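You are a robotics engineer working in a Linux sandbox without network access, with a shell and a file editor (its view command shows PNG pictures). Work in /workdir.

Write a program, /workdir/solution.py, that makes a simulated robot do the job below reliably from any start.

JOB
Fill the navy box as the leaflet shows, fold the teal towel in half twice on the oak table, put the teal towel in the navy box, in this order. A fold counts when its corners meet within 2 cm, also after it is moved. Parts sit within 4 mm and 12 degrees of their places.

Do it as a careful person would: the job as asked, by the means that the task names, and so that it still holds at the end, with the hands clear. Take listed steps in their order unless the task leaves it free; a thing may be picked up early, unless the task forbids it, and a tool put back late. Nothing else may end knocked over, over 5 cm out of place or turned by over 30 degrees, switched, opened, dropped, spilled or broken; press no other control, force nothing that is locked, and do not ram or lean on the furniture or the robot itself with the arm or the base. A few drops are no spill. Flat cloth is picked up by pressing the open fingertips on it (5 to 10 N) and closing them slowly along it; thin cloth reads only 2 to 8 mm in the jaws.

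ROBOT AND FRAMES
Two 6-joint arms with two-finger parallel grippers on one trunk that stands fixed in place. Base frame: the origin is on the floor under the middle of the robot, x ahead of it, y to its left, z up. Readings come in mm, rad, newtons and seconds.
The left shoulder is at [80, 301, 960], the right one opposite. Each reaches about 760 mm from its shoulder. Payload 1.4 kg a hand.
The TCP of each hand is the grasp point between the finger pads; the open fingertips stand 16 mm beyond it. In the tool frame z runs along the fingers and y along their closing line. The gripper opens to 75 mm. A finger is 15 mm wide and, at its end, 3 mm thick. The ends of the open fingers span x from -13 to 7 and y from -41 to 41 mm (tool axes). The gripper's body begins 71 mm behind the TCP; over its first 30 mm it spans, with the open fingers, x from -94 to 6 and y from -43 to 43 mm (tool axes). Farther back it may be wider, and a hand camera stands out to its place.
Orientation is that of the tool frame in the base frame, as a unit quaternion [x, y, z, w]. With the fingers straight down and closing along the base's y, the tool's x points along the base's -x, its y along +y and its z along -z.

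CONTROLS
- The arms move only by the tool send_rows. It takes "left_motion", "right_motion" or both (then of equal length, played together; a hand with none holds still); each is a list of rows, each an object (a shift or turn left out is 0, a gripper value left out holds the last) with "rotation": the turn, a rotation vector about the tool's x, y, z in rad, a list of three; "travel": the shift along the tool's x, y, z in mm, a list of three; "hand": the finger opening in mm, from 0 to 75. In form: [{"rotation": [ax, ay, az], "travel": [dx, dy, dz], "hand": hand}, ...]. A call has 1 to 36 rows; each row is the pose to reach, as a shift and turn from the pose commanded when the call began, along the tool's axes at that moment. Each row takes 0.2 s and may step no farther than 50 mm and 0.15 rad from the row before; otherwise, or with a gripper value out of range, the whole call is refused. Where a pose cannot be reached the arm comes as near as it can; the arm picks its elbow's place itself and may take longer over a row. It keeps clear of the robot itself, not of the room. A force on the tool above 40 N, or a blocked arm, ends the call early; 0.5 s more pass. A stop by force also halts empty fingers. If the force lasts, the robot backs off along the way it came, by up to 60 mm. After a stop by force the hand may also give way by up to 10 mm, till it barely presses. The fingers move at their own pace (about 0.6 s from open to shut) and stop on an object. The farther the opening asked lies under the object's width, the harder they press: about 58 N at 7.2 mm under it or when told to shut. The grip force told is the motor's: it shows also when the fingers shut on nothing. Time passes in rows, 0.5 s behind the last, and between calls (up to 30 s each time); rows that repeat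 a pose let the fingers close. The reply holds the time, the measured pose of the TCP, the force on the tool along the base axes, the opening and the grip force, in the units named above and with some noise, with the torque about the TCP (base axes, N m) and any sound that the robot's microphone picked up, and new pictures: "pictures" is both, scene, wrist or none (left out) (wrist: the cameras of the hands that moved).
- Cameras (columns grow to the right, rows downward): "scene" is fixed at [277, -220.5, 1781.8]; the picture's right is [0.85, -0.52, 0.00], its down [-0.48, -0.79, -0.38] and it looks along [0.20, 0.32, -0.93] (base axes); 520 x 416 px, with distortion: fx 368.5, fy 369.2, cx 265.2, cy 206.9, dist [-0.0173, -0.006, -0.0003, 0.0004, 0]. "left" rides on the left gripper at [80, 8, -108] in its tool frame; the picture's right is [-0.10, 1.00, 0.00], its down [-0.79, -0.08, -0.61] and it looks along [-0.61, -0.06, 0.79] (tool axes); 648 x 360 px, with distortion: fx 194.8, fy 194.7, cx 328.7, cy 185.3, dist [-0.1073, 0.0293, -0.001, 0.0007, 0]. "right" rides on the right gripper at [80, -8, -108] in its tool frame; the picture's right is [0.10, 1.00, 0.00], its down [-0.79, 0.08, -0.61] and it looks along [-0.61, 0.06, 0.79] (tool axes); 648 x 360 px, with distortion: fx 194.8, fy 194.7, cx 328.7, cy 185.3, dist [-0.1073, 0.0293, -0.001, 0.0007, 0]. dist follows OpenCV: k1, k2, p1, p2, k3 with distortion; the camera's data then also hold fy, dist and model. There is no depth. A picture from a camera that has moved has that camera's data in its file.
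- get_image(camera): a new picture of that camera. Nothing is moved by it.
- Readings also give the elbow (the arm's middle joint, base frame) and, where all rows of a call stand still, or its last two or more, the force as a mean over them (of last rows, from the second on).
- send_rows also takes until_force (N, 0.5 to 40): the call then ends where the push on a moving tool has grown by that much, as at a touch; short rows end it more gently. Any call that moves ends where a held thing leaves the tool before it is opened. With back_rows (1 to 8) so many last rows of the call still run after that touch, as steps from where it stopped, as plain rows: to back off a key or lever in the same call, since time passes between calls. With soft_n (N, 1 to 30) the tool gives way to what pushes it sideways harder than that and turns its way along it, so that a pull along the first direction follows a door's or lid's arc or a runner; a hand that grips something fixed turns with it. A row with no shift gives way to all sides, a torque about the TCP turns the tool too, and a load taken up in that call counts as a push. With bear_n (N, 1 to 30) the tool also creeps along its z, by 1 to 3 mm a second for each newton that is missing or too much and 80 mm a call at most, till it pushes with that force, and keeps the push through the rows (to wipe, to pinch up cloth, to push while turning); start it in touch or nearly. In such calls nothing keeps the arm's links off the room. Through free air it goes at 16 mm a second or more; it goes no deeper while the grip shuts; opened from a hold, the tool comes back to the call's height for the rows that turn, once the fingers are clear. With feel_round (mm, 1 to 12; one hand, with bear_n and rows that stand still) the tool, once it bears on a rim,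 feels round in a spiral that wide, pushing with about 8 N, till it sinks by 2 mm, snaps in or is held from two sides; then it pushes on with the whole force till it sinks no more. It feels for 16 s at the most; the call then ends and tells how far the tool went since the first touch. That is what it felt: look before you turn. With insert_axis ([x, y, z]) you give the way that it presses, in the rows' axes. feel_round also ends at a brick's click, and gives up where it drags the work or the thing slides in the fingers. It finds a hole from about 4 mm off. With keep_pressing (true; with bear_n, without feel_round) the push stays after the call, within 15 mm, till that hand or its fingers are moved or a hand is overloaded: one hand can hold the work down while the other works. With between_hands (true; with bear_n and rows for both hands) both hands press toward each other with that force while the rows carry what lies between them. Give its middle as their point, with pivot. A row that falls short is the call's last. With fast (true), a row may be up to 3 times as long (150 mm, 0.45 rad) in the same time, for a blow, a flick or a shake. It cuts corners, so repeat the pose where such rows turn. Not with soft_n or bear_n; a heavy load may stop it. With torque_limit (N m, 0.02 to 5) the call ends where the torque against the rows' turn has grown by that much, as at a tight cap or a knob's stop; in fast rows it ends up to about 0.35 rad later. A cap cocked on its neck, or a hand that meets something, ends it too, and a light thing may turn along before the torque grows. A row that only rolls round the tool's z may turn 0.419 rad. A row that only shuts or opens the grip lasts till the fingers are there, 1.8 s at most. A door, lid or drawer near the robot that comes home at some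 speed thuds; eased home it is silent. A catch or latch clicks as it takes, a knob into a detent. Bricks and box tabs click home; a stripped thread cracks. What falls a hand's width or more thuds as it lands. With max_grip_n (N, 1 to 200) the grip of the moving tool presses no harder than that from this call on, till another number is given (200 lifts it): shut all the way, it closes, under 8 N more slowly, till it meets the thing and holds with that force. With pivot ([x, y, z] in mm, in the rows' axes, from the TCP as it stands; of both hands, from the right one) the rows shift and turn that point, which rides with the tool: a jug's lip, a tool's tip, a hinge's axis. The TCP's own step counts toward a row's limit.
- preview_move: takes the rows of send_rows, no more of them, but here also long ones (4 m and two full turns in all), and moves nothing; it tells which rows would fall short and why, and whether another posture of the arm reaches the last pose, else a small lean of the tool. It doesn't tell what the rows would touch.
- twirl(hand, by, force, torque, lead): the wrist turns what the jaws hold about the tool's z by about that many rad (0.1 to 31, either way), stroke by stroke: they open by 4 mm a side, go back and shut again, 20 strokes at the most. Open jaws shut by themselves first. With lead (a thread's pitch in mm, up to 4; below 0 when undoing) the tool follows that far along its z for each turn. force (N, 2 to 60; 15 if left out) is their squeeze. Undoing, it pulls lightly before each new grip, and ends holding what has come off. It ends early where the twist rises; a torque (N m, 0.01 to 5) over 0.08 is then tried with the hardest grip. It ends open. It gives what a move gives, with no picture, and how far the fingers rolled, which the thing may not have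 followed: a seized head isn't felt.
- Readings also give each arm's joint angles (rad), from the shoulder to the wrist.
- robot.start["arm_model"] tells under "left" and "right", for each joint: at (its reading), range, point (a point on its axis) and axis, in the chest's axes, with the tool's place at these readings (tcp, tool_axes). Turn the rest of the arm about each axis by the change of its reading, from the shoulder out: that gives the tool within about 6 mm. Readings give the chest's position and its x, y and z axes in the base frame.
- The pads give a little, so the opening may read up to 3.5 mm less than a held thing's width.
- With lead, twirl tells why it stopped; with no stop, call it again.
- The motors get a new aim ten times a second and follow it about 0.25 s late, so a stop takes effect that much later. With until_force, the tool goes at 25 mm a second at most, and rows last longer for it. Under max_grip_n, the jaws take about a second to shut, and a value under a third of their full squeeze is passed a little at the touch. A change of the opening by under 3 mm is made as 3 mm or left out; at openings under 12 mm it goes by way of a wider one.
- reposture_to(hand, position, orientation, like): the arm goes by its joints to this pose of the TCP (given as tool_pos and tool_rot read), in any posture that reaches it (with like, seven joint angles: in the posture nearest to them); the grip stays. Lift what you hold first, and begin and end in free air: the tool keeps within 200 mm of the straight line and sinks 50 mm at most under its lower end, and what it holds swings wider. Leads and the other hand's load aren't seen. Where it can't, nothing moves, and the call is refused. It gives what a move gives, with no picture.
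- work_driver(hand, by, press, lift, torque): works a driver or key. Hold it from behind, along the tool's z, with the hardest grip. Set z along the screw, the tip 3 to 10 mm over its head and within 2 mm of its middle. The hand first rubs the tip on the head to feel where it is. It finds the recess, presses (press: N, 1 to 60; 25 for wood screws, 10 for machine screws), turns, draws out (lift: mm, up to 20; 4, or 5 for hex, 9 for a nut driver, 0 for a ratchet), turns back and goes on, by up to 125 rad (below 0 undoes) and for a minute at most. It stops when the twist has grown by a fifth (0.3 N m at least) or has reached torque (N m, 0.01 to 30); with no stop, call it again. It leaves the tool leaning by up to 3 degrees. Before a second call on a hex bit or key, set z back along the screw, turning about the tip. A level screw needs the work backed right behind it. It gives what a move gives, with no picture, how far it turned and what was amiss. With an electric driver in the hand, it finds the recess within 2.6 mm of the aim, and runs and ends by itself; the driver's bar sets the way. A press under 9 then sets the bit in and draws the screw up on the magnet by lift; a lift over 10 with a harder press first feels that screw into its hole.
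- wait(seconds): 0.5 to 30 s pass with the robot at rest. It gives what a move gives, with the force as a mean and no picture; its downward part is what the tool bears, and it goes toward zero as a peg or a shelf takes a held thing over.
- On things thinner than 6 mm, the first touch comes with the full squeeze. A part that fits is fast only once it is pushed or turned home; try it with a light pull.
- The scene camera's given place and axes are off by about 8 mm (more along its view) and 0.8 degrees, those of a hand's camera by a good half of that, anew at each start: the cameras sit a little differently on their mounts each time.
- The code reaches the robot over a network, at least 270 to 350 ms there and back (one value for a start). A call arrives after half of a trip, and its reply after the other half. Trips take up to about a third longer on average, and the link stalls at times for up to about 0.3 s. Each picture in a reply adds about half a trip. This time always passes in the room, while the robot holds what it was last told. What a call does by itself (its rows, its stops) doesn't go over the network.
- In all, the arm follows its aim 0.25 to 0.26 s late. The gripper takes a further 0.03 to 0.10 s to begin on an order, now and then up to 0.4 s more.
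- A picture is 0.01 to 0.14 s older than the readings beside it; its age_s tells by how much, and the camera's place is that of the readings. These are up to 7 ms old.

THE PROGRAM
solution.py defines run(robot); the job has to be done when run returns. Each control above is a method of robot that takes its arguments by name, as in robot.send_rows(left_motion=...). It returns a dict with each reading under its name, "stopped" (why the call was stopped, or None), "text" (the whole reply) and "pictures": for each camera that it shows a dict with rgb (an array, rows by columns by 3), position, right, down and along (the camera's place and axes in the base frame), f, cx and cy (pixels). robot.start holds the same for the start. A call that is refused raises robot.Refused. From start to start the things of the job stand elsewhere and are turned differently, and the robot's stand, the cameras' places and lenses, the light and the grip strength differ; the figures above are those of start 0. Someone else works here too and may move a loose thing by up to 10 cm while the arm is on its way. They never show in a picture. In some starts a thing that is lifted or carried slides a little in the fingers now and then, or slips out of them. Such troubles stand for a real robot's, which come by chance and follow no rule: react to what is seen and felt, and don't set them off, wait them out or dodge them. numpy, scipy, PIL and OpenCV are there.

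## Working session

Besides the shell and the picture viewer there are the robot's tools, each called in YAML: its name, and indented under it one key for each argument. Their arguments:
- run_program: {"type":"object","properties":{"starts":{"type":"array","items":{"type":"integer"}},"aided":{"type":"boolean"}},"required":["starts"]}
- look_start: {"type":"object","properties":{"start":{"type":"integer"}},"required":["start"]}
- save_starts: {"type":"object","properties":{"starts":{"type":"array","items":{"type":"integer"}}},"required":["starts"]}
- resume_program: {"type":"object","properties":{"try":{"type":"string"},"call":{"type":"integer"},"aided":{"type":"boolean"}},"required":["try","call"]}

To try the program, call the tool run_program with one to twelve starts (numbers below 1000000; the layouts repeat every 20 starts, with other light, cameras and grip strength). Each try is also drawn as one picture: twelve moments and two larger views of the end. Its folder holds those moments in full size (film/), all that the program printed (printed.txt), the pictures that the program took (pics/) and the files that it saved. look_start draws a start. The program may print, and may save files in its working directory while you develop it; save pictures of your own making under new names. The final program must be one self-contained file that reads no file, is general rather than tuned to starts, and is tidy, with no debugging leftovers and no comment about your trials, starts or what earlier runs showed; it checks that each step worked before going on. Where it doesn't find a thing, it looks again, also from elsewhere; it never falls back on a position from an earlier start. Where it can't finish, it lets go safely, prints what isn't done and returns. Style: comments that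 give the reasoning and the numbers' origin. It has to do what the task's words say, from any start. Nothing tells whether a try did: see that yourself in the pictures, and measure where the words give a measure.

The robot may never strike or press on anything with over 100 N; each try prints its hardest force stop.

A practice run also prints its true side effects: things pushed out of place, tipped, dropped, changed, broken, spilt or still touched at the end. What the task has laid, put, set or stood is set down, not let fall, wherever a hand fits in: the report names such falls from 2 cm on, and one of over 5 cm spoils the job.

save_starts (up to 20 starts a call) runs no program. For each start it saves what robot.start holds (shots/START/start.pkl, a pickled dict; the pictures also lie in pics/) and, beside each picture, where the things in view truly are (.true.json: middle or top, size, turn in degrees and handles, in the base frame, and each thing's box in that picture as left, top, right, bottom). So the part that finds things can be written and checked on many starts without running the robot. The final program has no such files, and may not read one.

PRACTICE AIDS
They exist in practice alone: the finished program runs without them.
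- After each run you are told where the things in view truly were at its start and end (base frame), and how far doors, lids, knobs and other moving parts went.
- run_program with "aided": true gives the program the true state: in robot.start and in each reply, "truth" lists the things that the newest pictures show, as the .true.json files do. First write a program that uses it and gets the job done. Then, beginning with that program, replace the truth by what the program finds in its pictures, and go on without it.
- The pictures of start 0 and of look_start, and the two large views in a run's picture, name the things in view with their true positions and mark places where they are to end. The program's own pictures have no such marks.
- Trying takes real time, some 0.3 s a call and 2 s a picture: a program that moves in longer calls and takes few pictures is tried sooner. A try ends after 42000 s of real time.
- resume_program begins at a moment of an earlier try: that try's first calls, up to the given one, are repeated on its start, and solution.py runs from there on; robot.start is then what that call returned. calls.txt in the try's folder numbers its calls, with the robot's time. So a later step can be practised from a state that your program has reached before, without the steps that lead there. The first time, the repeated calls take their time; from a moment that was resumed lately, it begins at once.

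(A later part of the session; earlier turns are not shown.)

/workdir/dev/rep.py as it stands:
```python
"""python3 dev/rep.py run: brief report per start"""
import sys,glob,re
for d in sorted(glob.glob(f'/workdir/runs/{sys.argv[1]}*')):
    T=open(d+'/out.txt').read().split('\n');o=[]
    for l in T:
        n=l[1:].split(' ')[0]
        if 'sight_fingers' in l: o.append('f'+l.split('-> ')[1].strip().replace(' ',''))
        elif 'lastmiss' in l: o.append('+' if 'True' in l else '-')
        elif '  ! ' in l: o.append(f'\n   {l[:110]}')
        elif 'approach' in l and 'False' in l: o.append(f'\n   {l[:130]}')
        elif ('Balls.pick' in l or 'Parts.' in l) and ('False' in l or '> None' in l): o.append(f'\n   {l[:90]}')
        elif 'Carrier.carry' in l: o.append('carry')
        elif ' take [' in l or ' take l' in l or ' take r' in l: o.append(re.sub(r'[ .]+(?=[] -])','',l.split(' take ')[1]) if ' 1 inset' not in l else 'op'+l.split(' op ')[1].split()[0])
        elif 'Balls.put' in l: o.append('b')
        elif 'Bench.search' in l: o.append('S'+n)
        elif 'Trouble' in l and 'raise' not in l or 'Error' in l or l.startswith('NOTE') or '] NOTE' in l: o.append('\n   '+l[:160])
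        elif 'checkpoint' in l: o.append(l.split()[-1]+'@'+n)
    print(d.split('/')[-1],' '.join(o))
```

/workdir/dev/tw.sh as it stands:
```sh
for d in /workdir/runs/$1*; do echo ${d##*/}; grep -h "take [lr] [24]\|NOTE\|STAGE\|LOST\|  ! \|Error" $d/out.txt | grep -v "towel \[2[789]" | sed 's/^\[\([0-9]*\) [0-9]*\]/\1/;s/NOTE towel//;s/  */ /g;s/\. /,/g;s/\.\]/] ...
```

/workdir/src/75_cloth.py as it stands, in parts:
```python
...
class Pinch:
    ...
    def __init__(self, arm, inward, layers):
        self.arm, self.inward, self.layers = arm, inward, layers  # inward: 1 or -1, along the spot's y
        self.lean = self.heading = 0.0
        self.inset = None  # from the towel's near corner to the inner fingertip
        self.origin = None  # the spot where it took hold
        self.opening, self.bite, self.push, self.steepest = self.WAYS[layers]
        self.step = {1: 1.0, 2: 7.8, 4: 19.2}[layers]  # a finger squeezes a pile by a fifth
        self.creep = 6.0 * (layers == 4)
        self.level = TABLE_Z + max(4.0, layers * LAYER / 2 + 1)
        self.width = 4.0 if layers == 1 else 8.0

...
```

run_program:
  starts: [40,41,42,43,44,45,46,47,48,49,50,51]
  aided: true

```text
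start 40: the program ran to its end; ended at 711 s after 368 calls; force stops 0; side effects: none; picture: runs/078_start40/film.png
truly, at the start (base frame, mm): white gift ball middle [735.0, 385.0, 761.0], turned 12.0 degrees; yellow gift ball middle [394.0, 487.0, 761.0], turned -163.0 degrees; pink gift ball middle [489.0, 522.0, 761.0], turned -95.0 degrees; orange golf tee middle [384.0, 335.0, 781.0], turned -91.0 degrees; orange golf tee middle [419.0, 336.0, 781.0], turned -91.0 degrees; orange golf tee middle [455.0, 335.0, 781.0], turned -91.0 degrees; orange golf tee middle [491.0, 335.0, 781.0], turned -91.0 degrees; silver pitch repairer middle [539.0, 333.0, 782.0], turned -91.0 degrees; red ball marker middle [589.0, 333.0, 766.0], turned -91.0 degrees; teal towel middle [502.0, 53.0, 743.0], its own corners [[360.0, 252.0, 743.0], [357.0, -129.0, 743.0], [635.0, -141.0, 743.0], [638.0, 240.0, 745.0]], 100% lying open; oak table top [690.0, 50.0, 740.0], turned -90.0 degrees; navy box top [611.0, -285.0, 746.0], turned -90.0 degrees; wooden stock block middle [491.0, 372.0, 751.0], turned -91.0 degrees; navy box middle [550.0, -285.0, 757.0], turned -90.0 degrees
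truly, at the end (base frame, mm): white gift ball middle [477.0, -210.0, 777.0], turned -135.0 degrees; yellow gift ball middle [477.0, -285.0, 777.0], turned 26.0 degrees; pink gift ball middle [477.0, -360.0, 777.0], turned 86.0 degrees; orange golf tee middle [419.0, -276.0, 781.0], turned -131.0 degrees; orange golf tee middle [419.0, -244.0, 781.0], turned -124.0 degrees; orange golf tee middle [419.0, -214.0, 781.0], turned -117.0 degrees; orange golf tee middle [419.0, -181.0, 781.0], turned -105.0 degrees; silver pitch repairer middle [418.0, -318.0, 782.0], turned -90.0 degrees; red ball marker middle [417.0, -372.0, 766.0], turned -90.0 degrees; teal towel middle [609.0, -297.0, 758.0], its own corners [[537.0, -226.0, 753.0], [531.0, -204.0, 757.0], [531.0, -206.0, 763.0], [542.0, -230.0, 749.0]], 28% lying open; oak table top [690.0, 50.0, 740.0], turned -90.0 degrees; navy box top [611.0, -285.0, 746.0], turned -90.0 degrees; wooden stock block middle [490.0, 373.0, 751.0], turned -90.0 degrees; navy box middle [550.0, -285.0, 757.0], turned -90.0 degrees
Done.

start 41: the program ran to its end; ended at 770 s after 399 calls; force stops 0; side effects: none; picture: runs/078_start41/film.png
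truly, at the start (base frame, mm): white gift ball middle [305.0, 432.0, 761.0], turned 110.0 degrees; yellow gift ball middle [629.0, 479.0, 761.0], turned 8.0 degrees; pink gift ball middle [480.0, 465.0, 773.0], turned -180.0 degrees; orange golf tee middle [369.0, 395.0, 781.0], turned -90.0 degrees; orange golf tee middle [404.0, 396.0, 781.0], turned -90.0 degrees; orange golf tee middle [440.0, 396.0, 781.0], turned -90.0 degrees; orange golf tee middle [476.0, 396.0, 781.0], turned -90.0 degrees; silver pitch repairer middle [524.0, 395.0, 782.0], turned -90.0 degrees; red ball marker middle [574.0, 395.0, 766.0], turned -90.0 degrees; teal towel middle [525.0, 139.0, 743.0], its own corners [[379.0, 335.0, 743.0], [383.0, -45.0, 743.0], [662.0, -53.0, 743.0], [658.0, 328.0, 745.0]], 100% lying open; oak table top [640.0, 100.0, 740.0], turned -90.0 degrees; navy box top [561.0, -235.0, 746.0], turned -90.0 degrees; navy box middle [500.0, -235.0, 757.0], turned -90.0 degrees; wooden stock block middle [475.0, 432.0, 751.0], turned -90.0 degrees
truly, at the end (base frame, mm): white gift ball middle [427.0, -160.0, 777.0], turned -39.0 degrees; yellow gift ball middle [427.0, -235.0, 777.0], turned -138.0 degrees; pink gift ball middle [427.0, -310.0, 777.0], turned 97.0 degrees; orange golf tee middle [369.0, -224.0, 781.0], turned -127.0 degrees; orange golf tee middle [369.0, -193.0, 781.0], turned -114.0 degrees; orange golf tee middle [367.0, -163.0, 781.0], turned -110.0 degrees; orange golf tee middle [368.0, -132.0, 781.0], turned -104.0 degrees; silver pitch repairer middle [368.0, -267.0, 782.0], turned -90.0 degrees; red ball marker middle [367.0, -322.0, 766.0], turned -90.0 degrees; teal towel middle [563.0, -254.0, 759.0], its own corners [[498.0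, -171.0, 754.0], [501.0, -153.0, 764.0], [495.0, -165.0, 770.0], [500.0, -171.0, 749.0]], 27% lying open; oak table top [640.0, 100.0, 740.0], turned -90.0 degrees; navy box top [561.0, -235.0, 746.0], turned -90.0 degrees; wooden stock block middle [470.0, 439.0, 751.0], turned -90.0 degrees; navy box middle [500.0, -235.0, 757.0], turned -90.0 degrees
Done.

start 42: the program ran to its end; ended at 706 s after 357 calls; force stops 0; side effects: none; picture: runs/078_start42/film.png
truly, at the start (base frame, mm): white gift ball middle [267.0, 434.0, 761.0], turned -61.0 degrees; yellow gift ball middle [591.0, 507.0, 761.0], turned -176.0 degrees; pink gift ball middle [339.0, 548.0, 761.0], turned 150.0 degrees; orange golf tee middle [350.0, 321.0, 781.0], turned -92.0 degrees; orange golf tee middle [386.0, 322.0, 781.0], turned -92.0 degrees; orange golf tee middle [422.0, 320.0, 781.0], turned -92.0 degrees; orange golf tee middle [458.0, 319.0, 781.0], turned -92.0 degrees; silver pitch repairer middle [506.0, 317.0, 782.0], turned -92.0 degrees; red ball marker middle [556.0, 315.0, 766.0], turned -92.0 degrees; teal towel middle [381.0, 89.0, 743.0], its own corners [[245.0, 292.0, 743.0], [230.0, -88.0, 743.0], [508.0, -109.0, 743.0], [523.0, 271.0, 745.0]], 100% lying open; oak table top [540.0, 50.0, 740.0], turned -90.0 degrees; navy box top [461.0, -285.0, 746.0], turned -90.0 degrees; navy box middle [400.0, -285.0, 757.0], turned -90.0 degrees; wooden stock block middle [458.0, 356.0, 751.0], turned -92.0 degrees
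truly, at the end (base frame, mm): white gift ball middle [327.0, -210.0, 777.0], turned 74.0 degrees; yellow gift ball middle [327.0, -285.0, 777.0], turned 30.0 degrees; pink gift ball middle [327.0, -360.0, 777.0], turned -35.0 degrees; orange golf tee middle [268.0, -275.0, 781.0], turned -77.0 degrees; orange golf tee middle [267.0, -244.0, 781.0], turned -128.0 degrees; orange golf tee middle [269.0, -214.0, 781.0], turned -117.0 degrees; orange golf tee middle [267.0, -182.0, 781.0], turned -108.0 degrees; silver pitch repairer middle [269.0, -317.0, 782.0], turned -90.0 degrees; red ball marker middle [267.0, -373.0, 766.0], turned -90.0 degrees; teal towel middle [459.0, -305.0, 759.0], its own corners [[386.0, -233.0, 754.0], [382.0, -212.0, 766.0], [375.0, -226.0, 769.0], [390.0, -233.0, 749.0]], 29% lying open; oak table top [540.0, 50.0, 740.0], turned -90.0 degrees; navy box top [461.0, -285.0, 746.0], turned -90.0 degrees; navy box middle [400.0, -285.0, 757.0], turned -90.0 degrees; wooden stock block middle [459.0, 359.0, 751.0], turned -92.0 degrees
Done.

start 43: the program ran to its end; ended at 705 s after 363 calls; force stops 0; side effects: none; picture: runs/078_start43/film.png
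truly, at the start (base frame, mm): white gift ball middle [634.0, 341.0, 761.0], turned -126.0 degrees; yellow gift ball middle [635.0, 433.0, 761.0], turned 81.0 degrees; pink gift ball middle [538.0, 486.0, 761.0], turned 173.0 degrees; orange golf tee middle [349.0, 337.0, 781.0], turned -92.0 degrees; orange golf tee middle [384.0, 337.0, 781.0], turned -92.0 degrees; orange golf tee middle [420.0, 335.0, 781.0], turned -92.0 degrees; orange golf tee middle [456.0, 334.0, 781.0], turned -92.0 degrees; silver pitch repairer middle [504.0, 331.0, 782.0], turned -92.0 degrees; red ball marker middle [554.0, 329.0, 766.0], turned -92.0 degrees; teal towel middle [476.0, 81.0, 743.0], its own corners [[322.0, 271.0, 743.0], [342.0, -109.0, 743.0], [620.0, -105.0, 743.0], [601.0, 275.0, 745.0]], 100% lying open; oak table top [640.0, 50.0, 740.0], turned -90.0 degrees; navy box top [561.0, -285.0, 746.0], turned -90.0 degrees; navy box middle [500.0, -285.0, 757.0], turned -90.0 degrees; wooden stock block middle [457.0, 370.0, 751.0], turned -92.0 degrees
truly, at the end (base frame, mm): white gift ball middle [427.0, -210.0, 777.0], turned 100.0 degrees; yellow gift ball middle [427.0, -285.0, 777.0], turned -69.0 degrees; pink gift ball middle [427.0, -360.0, 777.0], turned -1.0 degrees; orange golf tee middle [367.0, -276.0, 781.0], turned -134.0 degrees; orange golf tee middle [367.0, -244.0, 781.0], turned -120.0 degrees; orange golf tee middle [368.0, -213.0, 781.0], turned -111.0 degrees; orange golf tee middle [368.0, -181.0, 781.0], turned -102.0 degrees; silver pitch repairer middle [368.0, -317.0, 782.0], turned -90.0 degrees; red ball marker middle [368.0, -373.0, 766.0], turned -90.0 degrees; teal towel middle [558.0, -306.0, 759.0], its own corners [[491.0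, -222.0, 754.0], [480.0, -215.0, 764.0], [482.0, -220.0, 772.0], [494.0, -231.0, 749.0]], 28% lying open; oak table top [640.0, 50.0, 740.0], turned -90.0 degrees; navy box top [561.0, -285.0, 746.0], turned -90.0 degrees; wooden stock block middle [458.0, 373.0, 751.0], turned -92.0 degrees; navy box middle [500.0, -285.0, 757.0], turned -90.0 degrees
Done.

start 44: the program ran to its end; ended at 439 s after 224 calls; force stops 0; side effects: none; picture: runs/078_start44/film.png
truly, at the start (base frame, mm): white gift ball middle [363.0, 558.0, 761.0], turned 81.0 degrees; yellow gift ball middle [232.0, 397.0, 761.0], turned -93.0 degrees; pink gift ball middle [465.0, 548.0, 761.0], turned 68.0 degrees; orange golf tee middle [297.0, 391.0, 781.0], turned -98.0 degrees; orange golf tee middle [332.0, 387.0, 781.0], turned -98.0 degrees; orange golf tee middle [368.0, 383.0, 781.0], turned -98.0 degrees; orange golf tee middle [403.0, 378.0, 781.0], turned -98.0 degrees; silver pitch repairer middle [451.0, 370.0, 782.0], turned -98.0 degrees; red ball marker middle [500.0, 364.0, 766.0], turned -98.0 degrees; teal towel middle [363.0, 115.0, 743.0], its own corners [[207.0, 303.0, 743.0], [231.0, -76.0, 743.0], [510.0, -69.0, 743.0], [485.0, 311.0, 745.0]], 100% lying open; oak table top [540.0, 100.0, 740.0], turned -90.0 degrees; navy box top [461.0, -235.0, 746.0], turned -90.0 degrees; wooden stock block middle [407.0, 414.0, 751.0], turned -98.0 degrees; navy box middle [400.0, -235.0, 757.0], turned -90.0 degrees
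truly, at the end (base frame, mm): white gift ball middle [363.0, 558.0, 761.0], turned 81.0 degrees; yellow gift ball middle [327.0, -235.0, 777.0], turned 103.0 degrees; pink gift ball middle [327.0, -310.0, 777.0], turned -106.0 degrees; orange golf tee middle [290.0, 388.0, 781.0], turned -96.0 degrees; orange golf tee middle [326.0, 384.0, 781.0], turned -98.0 degrees; orange golf tee middle [361.0, 379.0, 781.0], turned -98.0 degrees; orange golf tee middle [397.0, 375.0, 781.0], turned -99.0 degrees; silver pitch repairer middle [444.0, 371.0, 782.0], turned -97.0 degrees; red ball marker middle [493.0, 364.0, 766.0], turned -97.0 degrees; teal towel middle [363.0, 115.0, 743.0], its own corners [[207.0, 303.0, 743.0], [232.0, -77.0, 743.0], [510.0, -69.0, 743.0], [485.0, 311.0, 745.0]], 100% lying open; oak table top [540.0, 100.0, 740.0], turned -90.0 degrees; navy box top [461.0, -235.0, 746.0], turned -90.0 degrees; wooden stock block middle [399.0, 414.0, 751.0], turned -97.0 degrees; navy box middle [400.0, -235.0, 757.0], turned -90.0 degrees
Not done: box the white ball (the white ball is not in its cup); box tee 1; box tee 2; box tee 3; box tee 4; box pitch repairer; box ball marker; clear the towel; fold the towel twice and lay it in the box

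start 45: the program ran to its end; ended at 720 s after 372 calls; force stops 0; side effects: none; picture: runs/078_start45/film.png
truly, at the start (base frame, mm): white gift ball middle [637.0, 289.0, 761.0], turned -104.0 degrees; yellow gift ball middle [678.0, 412.0, 761.0], turned -31.0 degrees; pink gift ball middle [405.0, 460.0, 761.0], turned -106.0 degrees; orange golf tee middle [369.0, 295.0, 781.0], turned -90.0 degrees; orange golf tee middle [404.0, 296.0, 781.0], turned -90.0 degrees; orange golf tee middle [440.0, 296.0, 781.0], turned -90.0 degrees; orange golf tee middle [476.0, 296.0, 781.0], turned -90.0 degrees; silver pitch repairer middle [524.0, 295.0, 782.0], turned -90.0 degrees; red ball marker middle [574.0, 295.0, 766.0], turned -90.0 degrees; teal towel middle [528.0, 9.0, 743.0], its own corners [[384.0, 207.0, 743.0], [385.0, -174.0, 743.0], [663.0, -184.0, 743.0], [662.0, 197.0, 745.0]], 100% lying open; oak table top [640.0, 0.0, 740.0], turned -90.0 degrees; navy box top [561.0, -335.0, 746.0], turned -90.0 degrees; wooden stock block middle [475.0, 332.0, 751.0], turned -90.0 degrees; navy box middle [500.0, -335.0, 757.0], turned -90.0 degrees
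truly, at the end (base frame, mm): white gift ball middle [427.0, -260.0, 777.0], turned 116.0 degrees; yellow gift ball middle [427.0, -335.0, 777.0], turned -179.0 degrees; pink gift ball middle [427.0, -410.0, 777.0], turned 75.0 degrees; orange golf tee middle [368.0, -326.0, 781.0], turned -138.0 degrees; orange golf tee middle [368.0, -294.0, 781.0], turned -133.0 degrees; orange golf tee middle [368.0, -264.0, 781.0], turned -121.0 degrees; orange golf tee middle [369.0, -231.0, 781.0], turned -110.0 degrees; silver pitch repairer middle [367.0, -367.0, 782.0], turned -90.0 degrees; red ball marker middle [368.0, -423.0, 766.0], turned -90.0 degrees; teal towel middle [559.0, -348.0, 759.0], its own corners [[482.0, -262.0, 755.0], [479.0, -263.0, 763.0], [483.0, -277.0, 772.0], [490.0, -265.0, 749.0]], 28% lying open; oak table top [640.0, 0.0, 740.0], turned -90.0 degrees; navy box top [561.0, -335.0, 746.0], turned -90.0 degrees; navy box middle [500.0, -335.0, 757.0], turned -90.0 degrees; wooden stock block middle [475.0, 334.0, 751.0], turned -90.0 degrees
Done.

start 46: the program ran to its end; ended at 674 s after 356 calls; force stops 0; side effects: none; picture: runs/078_start46/film.png
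truly, at the start (base frame, mm): white gift ball middle [732.0, 383.0, 761.0], turned -121.0 degrees; yellow gift ball middle [488.0, 523.0, 761.0], turned -53.0 degrees; pink gift ball middle [414.0, 453.0, 761.0], turned 97.0 degrees; orange golf tee middle [369.0, 295.0, 781.0], turned -90.0 degrees; orange golf tee middle [404.0, 296.0, 781.0], turned -90.0 degrees; orange golf tee middle [440.0, 296.0, 781.0], turned -90.0 degrees; orange golf tee middle [476.0, 296.0, 781.0], turned -90.0 degrees; silver pitch repairer middle [524.0, 295.0, 782.0], turned -90.0 degrees; red ball marker middle [574.0, 295.0, 766.0], turned -90.0 degrees; teal towel middle [514.0, 6.0, 743.0], its own corners [[382.0, 212.0, 743.0], [360.0, -168.0, 743.0], [637.0, -194.0, 743.0], [659.0, 185.0, 745.0]], 100% lying open; oak table top [640.0, 0.0, 740.0], turned -90.0 degrees; navy box top [561.0, -335.0, 746.0], turned -90.0 degrees; navy box middle [500.0, -335.0, 757.0], turned -90.0 degrees; wooden stock block middle [475.0, 332.0, 751.0], turned -90.0 degrees
truly, at the end (base frame, mm): white gift ball middle [427.0, -260.0, 777.0], turned 107.0 degrees; yellow gift ball middle [427.0, -335.0, 777.0], turned 133.0 degrees; pink gift ball middle [427.0, -410.0, 777.0], turned -59.0 degrees; orange golf tee middle [367.0, -326.0, 781.0], turned -137.0 degrees; orange golf tee middle [367.0, -294.0, 781.0], turned -130.0 degrees; orange golf tee middle [368.0, -263.0, 781.0], turned -124.0 degrees; orange golf tee middle [369.0, -231.0, 781.0], turned -115.0 degrees; silver pitch repairer middle [367.0, -367.0, 782.0], turned -90.0 degrees; red ball marker middle [368.0, -423.0, 766.0], turned -90.0 degrees; teal towel middle [561.0, -342.0, 759.0], its own corners [[492.0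, -259.0, 754.0], [485.0, -251.0, 767.0], [483.0, -263.0, 770.0], [499.0, -261.0, 749.0]], 28% lying open; oak table top [640.0, 0.0, 740.0], turned -90.0 degrees; navy box top [561.0, -335.0, 746.0], turned -90.0 degrees; navy box middle [500.0, -335.0, 757.0], turned -90.0 degrees; wooden stock block middle [475.0, 334.0, 751.0], turned -90.0 degrees
Done.

start 47: the program ran to its end; ended at 623 s after 300 calls; force stops 0; side effects: none; picture: runs/078_start47/film.png
truly, at the start (base frame, mm): white gift ball middle [679.0, 74.0, 761.0], turned -90.0 degrees; yellow gift ball middle [656.0, -32.0, 761.0], turned 56.0 degrees; pink gift ball middle [439.0, 84.0, 761.0], turned -15.0 degrees; orange golf tee middle [280.0, -72.0, 781.0], turned -88.0 degrees; orange golf tee middle [315.0, -70.0, 781.0], turned -88.0 degrees; orange golf tee middle [351.0, -68.0, 781.0], turned -88.0 degrees; orange golf tee middle [387.0, -67.0, 781.0], turned -88.0 degrees; silver pitch repairer middle [435.0, -65.0, 782.0], turned -88.0 degrees; red ball marker middle [485.0, -63.0, 766.0], turned -88.0 degrees; teal towel middle [435.0, -338.0, 743.0], its own corners [[302.0, -132.0, 743.0], [282.0, -512.0, 743.0], [559.0, -538.0, 743.0], [580.0, -158.0, 745.0]], 100% lying open; oak table top [590.0, -350.0, 740.0], turned -90.0 degrees; navy box top [511.0, -685.0, 746.0], turned -90.0 degrees; wooden stock block middle [384.0, -30.0, 751.0], turned -88.0 degrees
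truly, at the end (base frame, mm): white gift ball middle [377.0, -610.0, 777.0], turned 14.0 degrees; yellow gift ball middle [377.0, -685.0, 777.0], turned 69.0 degrees; pink gift ball middle [377.0, -760.0, 777.0], turned -66.0 degrees; orange golf tee middle [317.0, -676.0, 781.0], turned -158.0 degrees; orange golf tee middle [319.0, -644.0, 781.0], turned 177.0 degrees; orange golf tee middle [319.0, -612.0, 781.0], turned -176.0 degrees; orange golf tee middle [319.0, -582.0, 781.0], turned -169.0 degrees; silver pitch repairer middle [318.0, -717.0, 782.0], turned 90.0 degrees; red ball marker middle [318.0, -773.0, 766.0], turned -90.0 degrees; teal towel middle [503.0, -698.0, 759.0], its own corners [[420.0, -620.0, 754.0], [418.0, -619.0, 767.0], [423.0, -627.0, 771.0], [427.0, -623.0, 749.0]], 27% lying open; oak table top [590.0, -350.0, 740.0], turned -90.0 degrees; navy box top [511.0, -685.0, 746.0], turned -90.0 degrees; navy box middle [450.0, -685.0, 757.0], turned -90.0 degrees
Done.

start 48: the program ran to its end; ended at 696 s after 364 calls; force stops 0; side effects: none; picture: runs/078_start48/film.png
truly, at the start (base frame, mm): white gift ball middle [649.0, 503.0, 761.0], turned -113.0 degrees; yellow gift ball middle [612.0, 366.0, 761.0], turned -71.0 degrees; pink gift ball middle [415.0, 590.0, 761.0], turned 15.0 degrees; orange golf tee middle [315.0, 341.0, 781.0], turned -90.0 degrees; orange golf tee middle [350.0, 342.0, 781.0], turned -90.0 degrees; orange golf tee middle [386.0, 342.0, 781.0], turned -90.0 degrees; orange golf tee middle [422.0, 342.0, 781.0], turned -90.0 degrees; silver pitch repairer middle [470.0, 341.0, 782.0], turned -90.0 degrees; red ball marker middle [520.0, 341.0, 766.0], turned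 -90.0 degrees; teal towel middle [506.0, 89.0, 743.0], its own corners [[352.0, 279.0, 743.0], [372.0, -101.0, 743.0], [651.0, -96.0, 743.0], [630.0, 284.0, 745.0]], 100% lying open; oak table top [590.0, 50.0, 740.0], turned -90.0 degrees; navy box top [511.0, -285.0, 746.0], turned -90.0 degrees; wooden stock block middle [421.0, 379.0, 751.0], turned -90.0 degrees; navy box middle [450.0, -285.0, 757.0], turned -90.0 degrees
truly, at the end (base frame, mm): white gift ball middle [377.0, -210.0, 777.0], turned 64.0 degrees; yellow gift ball middle [377.0, -285.0, 777.0], turned 144.0 degrees; pink gift ball middle [377.0, -360.0, 777.0], turned -174.0 degrees; orange golf tee middle [319.0, -275.0, 781.0], turned -129.0 degrees; orange golf tee middle [317.0, -243.0, 781.0], turned -119.0 degrees; silver pitch repairer middle [316.0, -317.0, 782.0], turned -90.0 degrees; red ball marker middle [317.0, -373.0, 766.0], turned -90.0 degrees; teal towel middle [367.0, 223.0, 753.0], its own corners [[303.0, 317.0, 742.0], [297.0, 307.0, 769.0], [300.0, 301.0, 772.0], [303.0, 310.0, 742.0]], 28% lying open; oak table top [590.0, 50.0, 740.0], turned -90.0 degrees; navy box top [511.0, -285.0, 746.0], turned -90.0 degrees; wooden stock block middle [421.0, 381.0, 754.0], turned -90.0 degrees; navy box middle [450.0, -285.0, 757.0], turned -90.0 degrees
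Not done: fold the towel twice and lay it in the box (cannot find the box)

start 49: the program ran to its end; ended at 675 s after 367 calls; force stops 0; side effects: none; picture: runs/078_start49/film.png
truly, at the start (base frame, mm): white gift ball middle [271.0, 455.0, 761.0], turned -138.0 degrees; yellow gift ball middle [720.0, 427.0, 761.0], turned 55.0 degrees; pink gift ball middle [629.0, 578.0, 761.0], turned 149.0 degrees; orange golf tee middle [325.0, 369.0, 781.0], turned -88.0 degrees; orange golf tee middle [360.0, 371.0, 781.0], turned -88.0 degrees; orange golf tee middle [396.0, 373.0, 781.0], turned -88.0 degrees; orange golf tee middle [432.0, 374.0, 781.0], turned -88.0 degrees; silver pitch repairer middle [480.0, 375.0, 782.0], turned -88.0 degrees; red ball marker middle [530.0, 377.0, 766.0], turned -88.0 degrees; teal towel middle [406.0, 129.0, 743.0], its own corners [[248.0, 315.0, 743.0], [277.0, -64.0, 743.0], [555.0, -53.0, 743.0], [526.0, 326.0, 745.0]], 100% lying open; oak table top [590.0, 100.0, 740.0], turned -90.0 degrees; navy box top [511.0, -235.0, 746.0], turned -90.0 degrees; navy box middle [450.0, -235.0, 757.0], turned -90.0 degrees; wooden stock block middle [429.0, 411.0, 751.0], turned -88.0 degrees
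truly, at the end (base frame, mm): white gift ball middle [377.0, -160.0, 777.0], turned 55.0 degrees; yellow gift ball middle [377.0, -235.0, 777.0], turned -86.0 degrees; pink gift ball middle [377.0, -310.0, 777.0], turned -34.0 degrees; orange golf tee middle [319.0, -224.0, 781.0], turned -129.0 degrees; orange golf tee middle [319.0, -193.0, 781.0], turned -115.0 degrees; orange golf tee middle [319.0, -162.0, 781.0], turned -105.0 degrees; orange golf tee middle [319.0, -131.0, 781.0], turned -104.0 degrees; silver pitch repairer middle [317.0, -267.0, 782.0], turned -90.0 degrees; red ball marker middle [317.0, -323.0, 766.0], turned 90.0 degrees; teal towel middle [511.0, -256.0, 759.0], its own corners [[437.0, -183.0, 753.0], [431.0, -165.0, 761.0], [429.0, -175.0, 767.0], [444.0, -182.0, 749.0]], 28% lying open; oak table top [590.0, 100.0, 740.0], turned -90.0 degrees; navy box top [511.0, -235.0, 746.0], turned -90.0 degrees; wooden stock block middle [427.0, 412.0, 751.0], turned -87.0 degrees; navy box middle [450.0, -235.0, 757.0], turned -90.0 degrees
Done.

start 50: the program ran to its end; ended at 732 s after 368 calls; force stops 0; side effects: none; picture: runs/078_start50/film.png
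truly, at the start (base frame, mm): white gift ball middle [520.0, 449.0, 761.0], turned -154.0 degrees; yellow gift ball middle [711.0, 340.0, 761.0], turned -168.0 degrees; pink gift ball middle [628.0, 257.0, 761.0], turned -13.0 degrees; orange golf tee middle [351.0, 289.0, 781.0], turned -92.0 degrees; orange golf tee middle [387.0, 290.0, 781.0], turned -92.0 degrees; orange golf tee middle [423.0, 288.0, 781.0], turned -92.0 degrees; orange golf tee middle [459.0, 287.0, 781.0], turned -92.0 degrees; silver pitch repairer middle [506.0, 285.0, 782.0], turned -92.0 degrees; red ball marker middle [557.0, 283.0, 766.0], turned -92.0 degrees; teal towel middle [558.0, 37.0, 743.0], its own corners [[421.0, 239.0, 743.0], [409.0, -141.0, 743.0], [686.0, -160.0, 743.0], [699.0, 220.0, 745.0]], 100% lying open; oak table top [640.0, 0.0, 740.0], turned -90.0 degrees; navy box top [561.0, -335.0, 746.0], turned -90.0 degrees; wooden stock block middle [458.0, 324.0, 751.0], turned -92.0 degrees; navy box middle [500.0, -335.0, 757.0], turned -90.0 degrees
truly, at the end (base frame, mm): white gift ball middle [427.0, -260.0, 777.0], turned -63.0 degrees; yellow gift ball middle [427.0, -335.0, 777.0], turned 54.0 degrees; pink gift ball middle [427.0, -410.0, 777.0], turned -174.0 degrees; orange golf tee middle [369.0, -326.0, 781.0], turned -129.0 degrees; orange golf tee middle [369.0, -294.0, 781.0], turned -134.0 degrees; orange golf tee middle [369.0, -264.0, 781.0], turned -114.0 degrees; orange golf tee middle [369.0, -231.0, 781.0], turned -106.0 degrees; silver pitch repairer middle [367.0, -367.0, 782.0], turned -90.0 degrees; red ball marker middle [367.0, -423.0, 766.0], turned -90.0 degrees; teal towel middle [560.0, -356.0, 759.0], its own corners [[493.0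, -277.0, 754.0], [485.0, -263.0, 764.0], [483.0, -271.0, 771.0], [497.0, -277.0, 749.0]], 27% lying open; oak table top [640.0, 0.0, 740.0], turned -90.0 degrees; navy box top [561.0, -335.0, 746.0], turned -90.0 degrees; navy box middle [500.0, -335.0, 757.0], turned -90.0 degrees; wooden stock block middle [458.0, 325.0, 751.0], turned -91.0 degrees
Done.

start 51: the program ran to its end; ended at 719 s after 371 calls; force stops 0; side effects: none; picture: runs/078_start51/film.png
truly, at the start (base frame, mm): white gift ball middle [678.0, 444.0, 761.0], turned 19.0 degrees; yellow gift ball middle [605.0, 315.0, 761.0], turned 119.0 degrees; pink gift ball middle [340.0, 525.0, 761.0], turned 150.0 degrees; orange golf tee middle [319.0, 345.0, 781.0], turned -90.0 degrees; orange golf tee middle [354.0, 346.0, 781.0], turned -90.0 degrees; orange golf tee middle [390.0, 346.0, 781.0], turned -90.0 degrees; orange golf tee middle [426.0, 346.0, 781.0], turned -90.0 degrees; silver pitch repairer middle [474.0, 345.0, 782.0], turned -90.0 degrees; red ball marker middle [524.0, 345.0, 766.0], turned -90.0 degrees; teal towel middle [451.0, 53.0, 743.0], its own corners [[308.0, 251.0, 743.0], [307.0, -129.0, 743.0], [585.0, -140.0, 743.0], [586.0, 240.0, 745.0]], 100% lying open; oak table top [590.0, 50.0, 740.0], turned -90.0 degrees; navy box top [511.0, -285.0, 746.0], turned -90.0 degrees; navy box middle [450.0, -285.0, 757.0], turned -90.0 degrees; wooden stock block middle [425.0, 382.0, 751.0], turned -90.0 degrees
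truly, at the end (base frame, mm): white gift ball middle [389.0, -205.0, 777.0], turned -150.0 degrees; yellow gift ball middle [386.0, -280.0, 777.0], turned -25.0 degrees; pink gift ball middle [383.0, -355.0, 777.0], turned -43.0 degrees; orange golf tee middle [320.0, 343.0, 781.0], turned -93.0 degrees; orange golf tee middle [354.0, 343.0, 781.0], turned -94.0 degrees; orange golf tee middle [299.0, -217.0, 777.0], turned -63.0 degrees; orange golf tee middle [329.0, -174.0, 781.0], turned -107.0 degrees; silver pitch repairer middle [473.0, 340.0, 782.0], turned -90.0 degrees; red ball marker middle [527.0, 339.0, 766.0], turned -91.0 degrees; teal towel middle [451.0, 53.0, 743.0], its own corners [[308.0, 251.0, 743.0], [306.0, -129.0, 743.0], [585.0, -140.0, 743.0], [586.0, 240.0, 745.0]], 100% lying open; oak table top [590.0, 50.0, 740.0], turned -90.0 degrees; navy box top [520.0, -285.0, 746.0], turned -92.0 degrees; wooden stock block middle [426.0, 378.0, 751.0], turned -90.0 degrees; navy box middle [459.0, -283.0, 757.0], turned -92.0 degrees
Not done: box tee 2 (the tee 2 is not in its place); box tee 3; box tee 4; box pitch repairer; box ball marker; clear the towel; fold the towel twice and lay it in the box
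```

```bash
cd /workdir && sh dev/tw.sh 078 | sed 's/[0-9]* ! None[^|]*|/!/g'; python3 dev/rep.py 078 | grep -v "NOTE\|out of reach" | sed 's/f([^)]*)//g' | cut -c1-170
```

```text
078_start40
305 [147,383] L[-4,6] R[-5,10] gap117|311 l 2 [43,58] tip [49,42] op 6.6 F 7.0 0.45/0.0|318 [138,188] 2nd[-3,6] 3rd[-1,24] top[0,18] z[5,15,19] ** 24|328 r 4 [69,39] tip [75,44] op 8.0 F 8.0 0.45/0.0|337 [157,190] 2nd[-5,4] 3rd[-11,26] top[-11,24] z[4,8,14] ** 28 bay[-5,8]|
078_start41
344 [146,377] L[ 0,11] R[-2,13] gap73|351 l 2 [44,57] tip [52,41] op 6.1 F 9.0 0.20/0.0|358 [137,192] 2nd[-1,8] 3rd[11,27] top[4,16] z[3,13,20] ** 29|365 r 4 [70,37] tip [77,48] op 8.2 F 5.0 0.30/0.0|374 [168,198] 2nd[-2,0] 3rd[1,18] top[-5,6] z[5,15,21] ** 18 bay[ 8,-9]|
078_start42
298 [149,384] L[-2,8] R[ 1,11] gap101|305 l 2 [43,58] tip [48,39] op 10.1 F 7.0 0.20/0.0|312 [141,195] 2nd[-2,5] 3rd[1,22] top[-7,5] z[5,17,21] ** 22|322 r 4 [67,38] tip [67,37] op 9.0 F 11.0 0.20/0.0|331 [149,200] 2nd[-4,0] 3rd[-8,21] top[-15,7] z[5,17,20] ** 22 bay[ -6,-10]|
078_start43
305 [150,382] L[ 2,11] R[-7,13] gap124|312 l 2 [42,57] tip [52,43] op 6.3 F 9.0 0.20/0.0|319 [137,182] 2nd[2,10] 3rd[-4,13] top[-1,6] z[4,18,24] ** 14|328 r 4 [66,39] tip [71,36] op 11.6 F 9.0 0.25/0.0|337 [159,196] 2nd[-3,9] 3rd[-14,16] top[-12,11] z[5,15,23] ** 21 bay[ -6,-13]|
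078_start44
!!!!!!!185 NOTE box the white ball the white ball is not in its cup|
078_start45
315 [148,381] L[-5,10] R[-6,13] gap170|323 l 2 [44,59] tip [51,43] op 8.1 F 8.0 0.25/0.0|330 [138,182] 2nd[-5,11] 3rd[-3,12] top[2,-1] z[5,15,24] ** 14|337 r 4 [69,39] tip [76,49] op 8.9 F 4.0 0.25/0.0|346 [155,201] 2nd[-8,3] 3rd[-11,2] top[-7,-12] z[6,14,23] ** 15 bay[ -5,-13]|
078_start46
298 [151,383] L[-6,7] R[-6,11] gap168|305 l 2 [43,58] tip [51,46] op 7.5 F 6.0 0.25/0.0|312 [136,190] 2nd[-5,6] 3rd[-6,11] top[-4,-1] z[5,19,22] ** 13|321 r 4 [69,38] tip [73,38] op 9.0 F 9.0 0.25/0.0|330 [155,201] 2nd[-7,2] 3rd[-14,10] top[-16,-2] z[5,18,21] ** 17 bay[-0,0]|
078_start47
242 [146,384] L[-3,8] R[-8,12] gap70|249 ! stopped in row 14 (right hand): the held thing left the tool; the commanded pose is now the measured one []|250 r 2 [43,58] tip [52,55] op 7.8 F 8.0 0.20/0.0|258 [138,188] 2nd[-4,6] 3rd[1,10] top[4,-4] z[5,18,23] ** 14|266 r 4 [69,37] tip [78,41] op 8.3 F 12.0 0.20/0.0|275 [149,210] 2nd[-7,3] 3rd[-9,4] top[-4,-4] z[5,18,22] ** 10 bay[-11,-17]|
078_start48
308 [146,375] L[0,9] R[-5,12] gap96|314 l 2 [43,58] tip [49,53] op 7.8 F 3.0 0.20/0.0|321 [138,182] 2nd[0,8] 3rd[-5,1] top[-3,-6] z[4,21,22] ** 14|339 NOTE fold the towel twice and lay it in the box cannot find the box|
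078_start49
306 [147,387] L[-3,9] R[-7,12] gap72|314 l 2 [44,58] tip [50,38] op 8.9 F 8.0 0.20/0.0|321 [138,193] 2nd[-4,8] 3rd[-3,23] top[-4,10] z[5,13,20] ** 23|331 r 4 [68,36] tip [69,39] op 8.9 F 10.0 0.20/0.0|340 [155,202] 2nd[-7,-1] 3rd[-13,17] top[-15,7] z[4,12,18] ** 21 bay[ -4,-11]|
078_start50
306 [148,382] L[-1,9] R[-5,12] gap173|314 ! stopped in row 14 (left hand): the held thing left the tool; the commanded pose is now the measured one []|315 l 2 [46,56] tip [50,44] op 7.6 F 7.0 0.25/0.0|323 [142,188] 2nd[-1,6] 3rd[-2,17] top[-3,7] z[5,17,22] ** 17|334 r 4 [69,36] tip [74,46] op 8.7 F 12.0 0.35/0.0|343 [156,200] 2nd[-4,0] 3rd[-12,14] top[-14,6] z[5,15,22] ** 18 bay[-4,-9]|
078_start51
343 NOTE box tee 2 the tee 2 is not in its place|
078_start40 S2     S30 look@30 carry block@56 b b b b b b balls@140 - + + + - + - + + parts@247 carry filled@272 
   [343 675] Arm.approach (P[490.  518.8 765.6]y179.3,5,2.50) -> False [2.6, 1.6, 3.3] [-0.1  0.1  0.1] droop[3.1, 1.0, 1.8] carry carry
078_start41 S2     S30 look@30 b 
   [48 107] Arm.approach (P[477.5 497.1 765.8]y179.3,5,2.50) -> False [3.6, 1.7, 4.4] [ 0.7 -0.4 -0.1] droop[3.8, -0.5, 3.0] carry carry block@74 
   [77 156] Balls.pick (right,pink) -> False  b b b S125 
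   [125 251] Balls.pick (left,white) -> False  S129 
   [129 258] Balls.pick (left,white) -> False  S133 
   [133 265] Balls.pick (left,white) -> False  S137 
   [137 272] Balls.pick (left,white) -> False  S141 
   [141 279] Balls.pick (left,white) -> False  S145 
   [145 286] Balls.pick (left,white) -> False  b b balls@174 
   [178 350] Arm.approach (P[423.6  14.1 821.6]y-138.8,8) -> False [2.1, 1.0, 4.9] [-0.1  0.2 -0.2] droop[3.1, 2.8, 4.5] 
   [180 353] Parts.take (tee 1) -> None w25.2 - + + + + - + + parts@285 carry filled@310 
078_start42 S2     S30 look@30 carry block@54 b b b b b b balls@137 - + + - + + - + + parts@241 carry filled@266 
078_start43 S2     S30 look@30 carry block@54 b b b b b b balls@138 - + + + + + + parts@245 carry filled@273 
078_start44 S4          S45 look@45 carry block@72 b 
   [88 166] Balls.pick (right,pink) -> False  b 
   [107 197] Arm.approach (P[225.8 392.8 770.6]y-57.7,8,3.00) -> False [-2.9, 8.4, 49.9] [-1.8 -0.3  0.3] droop[0.0, 0.0, 0.0] 
   [108 198] Balls.pick (left,yellow) -> False  
   [111 205] Balls.pick (left,yellow) -> False  
   [116 214] Arm.approach (P[225.5 392.  770.6]y-58.0,8,3.00) -> False [-4.7, 5.3, 48.0] [-0.6  0.4  0.2] droop[0.0, 0.0, 0.0] 
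   [117 214] Balls.pick (left,yellow) -> False  b 
   [136 253] Balls.pick (right,yellow) -> False  b S153 
   [153 284] Balls.pick (right,white) -> False  S157 
   [157 296] Balls.pick (right,white) -> False  S161 
   [161 307] Balls.pick (right,white) -> False  S165 
   [165 319] Balls.pick (right,white) -> False  S169 
   [169 331] Balls.pick (right,white) -> False  S173 
   [173 343] Balls.pick (right,white) -> False  S177 
   [177 354] Balls.pick (right,white) -> False  S181 
   [181 366] Balls.pick (right,white) -> False  S185 
   [185 378] Balls.pick (right,white) -> False  
   [190 389] Arm.approach (P[309.6  92.8 773.7]y-160.2,5,2.50) -> False [-0.5, 0.0, 10.2] [0.  2.  7.6] droop[1.0, -0.8, 1.3] carry 
   [195 397] Arm.approach (P[309.5  92.3 773.8]y-160.2,5,2.50) -> False [-1.9, 0.5, 9.5] [-0.1  2.7  8.3] droop[0.0, 0.0, 0.0] carry carry
078_start45 S2     S30 look@30 carry block@55 b b b b b b balls@139 - + + - + - + - + - - + parts@253 carry filled@281 
078_start46 S2     S30 look@30 carry block@53 b b b b b b balls@136 + - + + + + + parts@239 carry filled@265 
078_start47 S2      S32 look@32 block@32 b b b b balls@86 + + + - + + + parts@185 carry filled@209 
   [249 524]   ! stopped in row 14 (right hand): the held thing left the tool; the commanded pose is now the meas r 2 inset [43 58] tip [52 55] op 7.8 F 8.0 0.20/0.0 
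078_start48 S4     S35 look@35 carry block@61 b b b b b b balls@148 - + - + + + + + parts@248 carry filled@275 
078_start49 S2       S34 look@34 carry block@57 b b b b b b balls@141 + - + - + - + + + parts@245 carry filled@271 
078_start50 S2     S30 look@30 carry block@56 b b b b b b balls@139 + - + + - + + + parts@247 carry filled@273 
   [314 619]   ! stopped in row 14 (left hand): the held thing left the tool; the commanded pose is now the measu l 2 inset [46 56] tip [50 44] op 7.6 F 7.0 0.25/0.0 
078_start51 S2     S30 look@30 carry block@54 b b b b b b balls@137 - + - - - - - - - - - - - - - - - - 
   [207 398] Parts.insert (tee 2,[[-2.6, 0.0, -1.9], [-4.0, 0.0, 68.1]]) -> False w9.4 - - - - - - - - - - - - - - - - 
   [250 486] Parts.insert (tee 2,[[-2.6, 0.0, -1.9], [-4.0, 0.0, 68.1]]) -> False w9.8 - - - - - - - - - - - - - - - - 
   [293 573] Parts.insert (tee 2,[[-2.6, 0.0, -1.9], [-4.0, 0.0, 68.1]]) -> False w9.9 - - - - - - - - - - - - - - - - 
   [330 648] Parts.insert (tee 2,[[-2.6, 0.0, -1.9], [-4.0, 0.0, 68.1]]) -> False w9.8 + 
   [343 671] Parts.take (tee 2) -> None w25.9 
```

```bash
cd /workdir
sed -i 's/2: 7.8, 4/2: 9.6, 4/' src/75_cloth.py; grep -n "search" runs/078_start44/out.txt | sed 's/f([^)]*)//g' | cut -c1-170 | head -6;  grep -n "search" runs/078_start41/out.txt | cut -c1-170| head -9; cat src/35_find.py
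```

```text
1:[4 9] Bench.search ({box:f,block:f,towel:f}) -> {box:P[ 405. -255.  740.]y0.0,towel:P[370. 105. 740.]y6.0,block:P[405. 415. 740.]y-10.0} 
13:[45 86] Bench.search ({towel:f,pink:f,yellow:f,white:f}) -> {towel:P[360. 115. 740.]y4.0,pink:[457.5, 557.0, 761.7],white:[631.5, -93.9, 760.7],yellow:[224.6, 403.7, 7
72:[153 284] Bench.search ({white:f}) -> {white:[631.7, -95.5, 759.5]} 
75:[157 296] Bench.search ({white:f}) -> {white:[630.3, -94.9, 760.8]} 
78:[161 307] Bench.search ({white:f}) -> {white:[630.8, -94.6, 760.4]} 
81:[165 319] Bench.search ({white:f}) -> {white:[631.7, -96.1, 759.4]} 
1:[2 5] Bench.search ({box:f,block:f,towel:f}) -> {box:P[ 505. -210.  740.]y0.0,block:P[480. 450. 740.]y0.0,towel:P[530. 160. 740.]y0.0} 
8:[30 67] Bench.search ({towel:f,pink:f,yellow:f,white:f}) -> {towel:P[530. 145. 740.]y-2.0,pink:[491.6, 475.2, 759.1],yellow:[638.3, 486.8, 758.8],white:[277.5, 692.5, 7
48:[125 251] Bench.search ({white:f}) -> {white:[277.0, 696.0, 761.4]} 
51:[129 258] Bench.search ({white:f}) -> {white:[278.8, 695.0, 761.4]} 
54:[133 265] Bench.search ({white:f}) -> {white:[275.0, 695.0, 761.4]} 
57:[137 272] Bench.search ({white:f}) -> {white:[276.7, 695.0, 761.4]} 
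60:[141 279] Bench.search ({white:f}) -> {white:[278.3, 688.3, 761.4]} 
63:[145 286] Bench.search ({white:f}) -> {white:[313.0, 441.4, 758.5]} 
137:[360 695] Bench.search ({box:f}) -> {box:P[ 505. -230.  740.]y0.0} 


# ---------------------------------------------------------------- finding things anywhere

CELL = 5.0
# All that the arms can reach of the table, and a margin, as a map with a point for each cell.
TABLE_MAP = np.stack(np.meshgrid(np.arange(100, 900, CELL), np.arange(-1000, 1000, CELL), [TABLE_Z],
                                 indexing="ij"), -1)[:, :, 0]
STENCIL = grid(240, CELL).reshape(97, 97, 3)


def within(points, middle, size):
    return (np.abs(points[..., :2] - middle) < np.array(size) / 2).all(-1)


def area_against(inside, outside):
    """Weights that give the mean over one area less the mean over another."""
    return inside / inside.sum() - outside / outside.sum()


def best_match(view, height, layers, stencils, angles, enough):
    """Lay a picture flat at a height over the table, split it into layers of colour and slide
    a stencil over each. Gives the pose where they score best, or None below `enough`."""
    maps = layers(view.colours(view.project(TABLE_MAP + UP * height)))
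    best = (enough, None)
    for angle in angles:
        score = sum(cv2.filter2D(layer.astype(np.float32), -1, weights.astype(np.float32),
                                 borderType=cv2.BORDER_CONSTANT)
                    for layer, weights in zip(maps, stencils(STENCIL @ about_z(angle))))
        if score.max() > best[0]:
            best = (score.max(), Pose(TABLE_MAP.reshape(-1, 3)[score.argmax()], about_z(angle)))
    return best[1]


FULL_TURN = np.radians(np.arange(-180, 180, 5))


def find_box(view):
    """A green insert beside a navy bay; the leaflet's pictures of them are far too small."""
    def stencils(at):
        insert = within(at, (-100, 0), (122, 242))
        return (area_against(insert, within(at, (-100, 0), (162, 282)) & ~insert) * 0.6,
                area_against(within(at, (61, 0), (200, 242)), insert) * 0.4)

    return best_match(view, INSERT_TOP, lambda rgb: (is_green(rgb), is_navy(rgb)), stencils, FULL_TURN, 0.55)


def find_block(view):
    """Redder wood than the table, with three dark cups along one side."""
    def layers(rgb):
        wood = is_wood(rgb)
        if not wood.any():
            return wood, wood
        red, blue = rgb[..., 0] + 5, rgb[..., 2] + 5
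        warmth = np.log(red / blue) - np.median(np.log(red / blue)[wood])  # the block's is 0.3
        return (np.clip(warmth / 0.25, 0, 1) * ~IS_BALL["yellow"](rgb),
                np.clip(2.2 - red / np.median(red[wood]) / 0.4, 0, 1) * (red > blue))

    def stencils(at):
        top = within(at, 0, BLOCK_SIZE[:2])
        cups = sum(np.linalg.norm((at - cup)[..., :2], axis=-1) < CUP_R for cup in BLOCK_CUPS) > 0
        return (area_against(top, within(at, 0, BLOCK_SIZE[:2] + 40) & ~top) * 0.6,
                area_against(cups, top & ~cups) * 0.4)

    return best_match(view, BLOCK_TOP, layers, stencils, FULL_TURN, 0.45)


def find_towel(view, size, enough=0.55):
    """A teal oblong of this size, its first side pointing away from the robot."""
    def stencils(at):
        cloth = within(at, 0, size)
        return [area_against(cloth, within(at, 0, size + 40) & ~cloth)]

    return best_match(view, LAYER, lambda rgb: [is_teal(rgb)], stencils,
                      np.radians(np.arange(-44, 45, 2)), enough)


def facing(view, points):
    """For each point, two directions square to its line of sight."""
    sight = points - view.pose.p
    across = np.cross(sight, view.pose.R[:, 1])
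    both = np.stack([across, np.cross(sight, across)], -2)
    return both / np.linalg.norm(both, axis=-1, keepdims=True)


def circle(radius, count):
    angles = np.arange(count) * 2 * math.pi / count
    return np.c_[np.cos(angles), np.sin(angles)] * radius


def find_ball(view, colour, near=None, reach=0.0):
    """The middle of a ball: a disc of its colour and size, with no more of that colour round
    it, that lies on the table or on one of the things. None if there is no such disc."""
    is_ball = IS_BALL[colour]
    spots = TABLE_MAP.reshape(-1, 3) + UP * BALL_R if near is None else near + grid(reach, 3.0)
    spots = spots[is_ball(view.colours(view.project(spots)))]
    if not len(spots):
        return None
    disc, ring = np.vstack([circle(7, 6), circle(16, 14)]), circle(31, 20)
    inner, outer = (view.colours(view.project(spots[:, None] + offsets @ facing(view, spots)))
                    for offsets in (disc, ring))
    ground = (is_wood(outer) | is_teal(outer) | is_green(outer) | is_navy(outer)).mean(1)
    score = is_ball(inner).mean(1) - is_ball(outer).mean(1) + np.minimum(ground - 0.6, 0)
    if score.max() < 0.55:
        return None
    best = spots[score.argmax()]
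    middle = spots[(score > score.max() - 0.1) & (np.linalg.norm(spots - best, axis=1) < 20)].mean(0)
    across = facing(view, middle)
    contrast = rim_of_ball(np.median(inner[score.argmax()], 0))

    def fitted(guess):
        rim = Outline.ring(guess, BALL_R, 32, np.c_[across.T, np.cross(*across)])
        fit = fit_edges(view, lambda shift: rim.placed(Pose(shift)).drawn(view), [8, 8, 6], contrast,
                        (4, 4, 2.5, 1.5, 1.5))
        return fit.used.sum(), guess + fit.values

    # Its size in the picture tells its distance, so a ball that sits higher comes out right too.
    # A flat line of sight may have put the guess 3 cm off; from near by, that defeats a single fit.
    shifts = (0, -14, 14, -28, 28) if norm(middle - view.pose.p) < 250 else (0,)
    count, place = max((fitted(middle + unit(middle - view.pose.p) * shift) for shift in shifts),
                       key=lambda option: option[0])
    if count >= 15:
        return place
    return middle if view.name == "scene" else None
```

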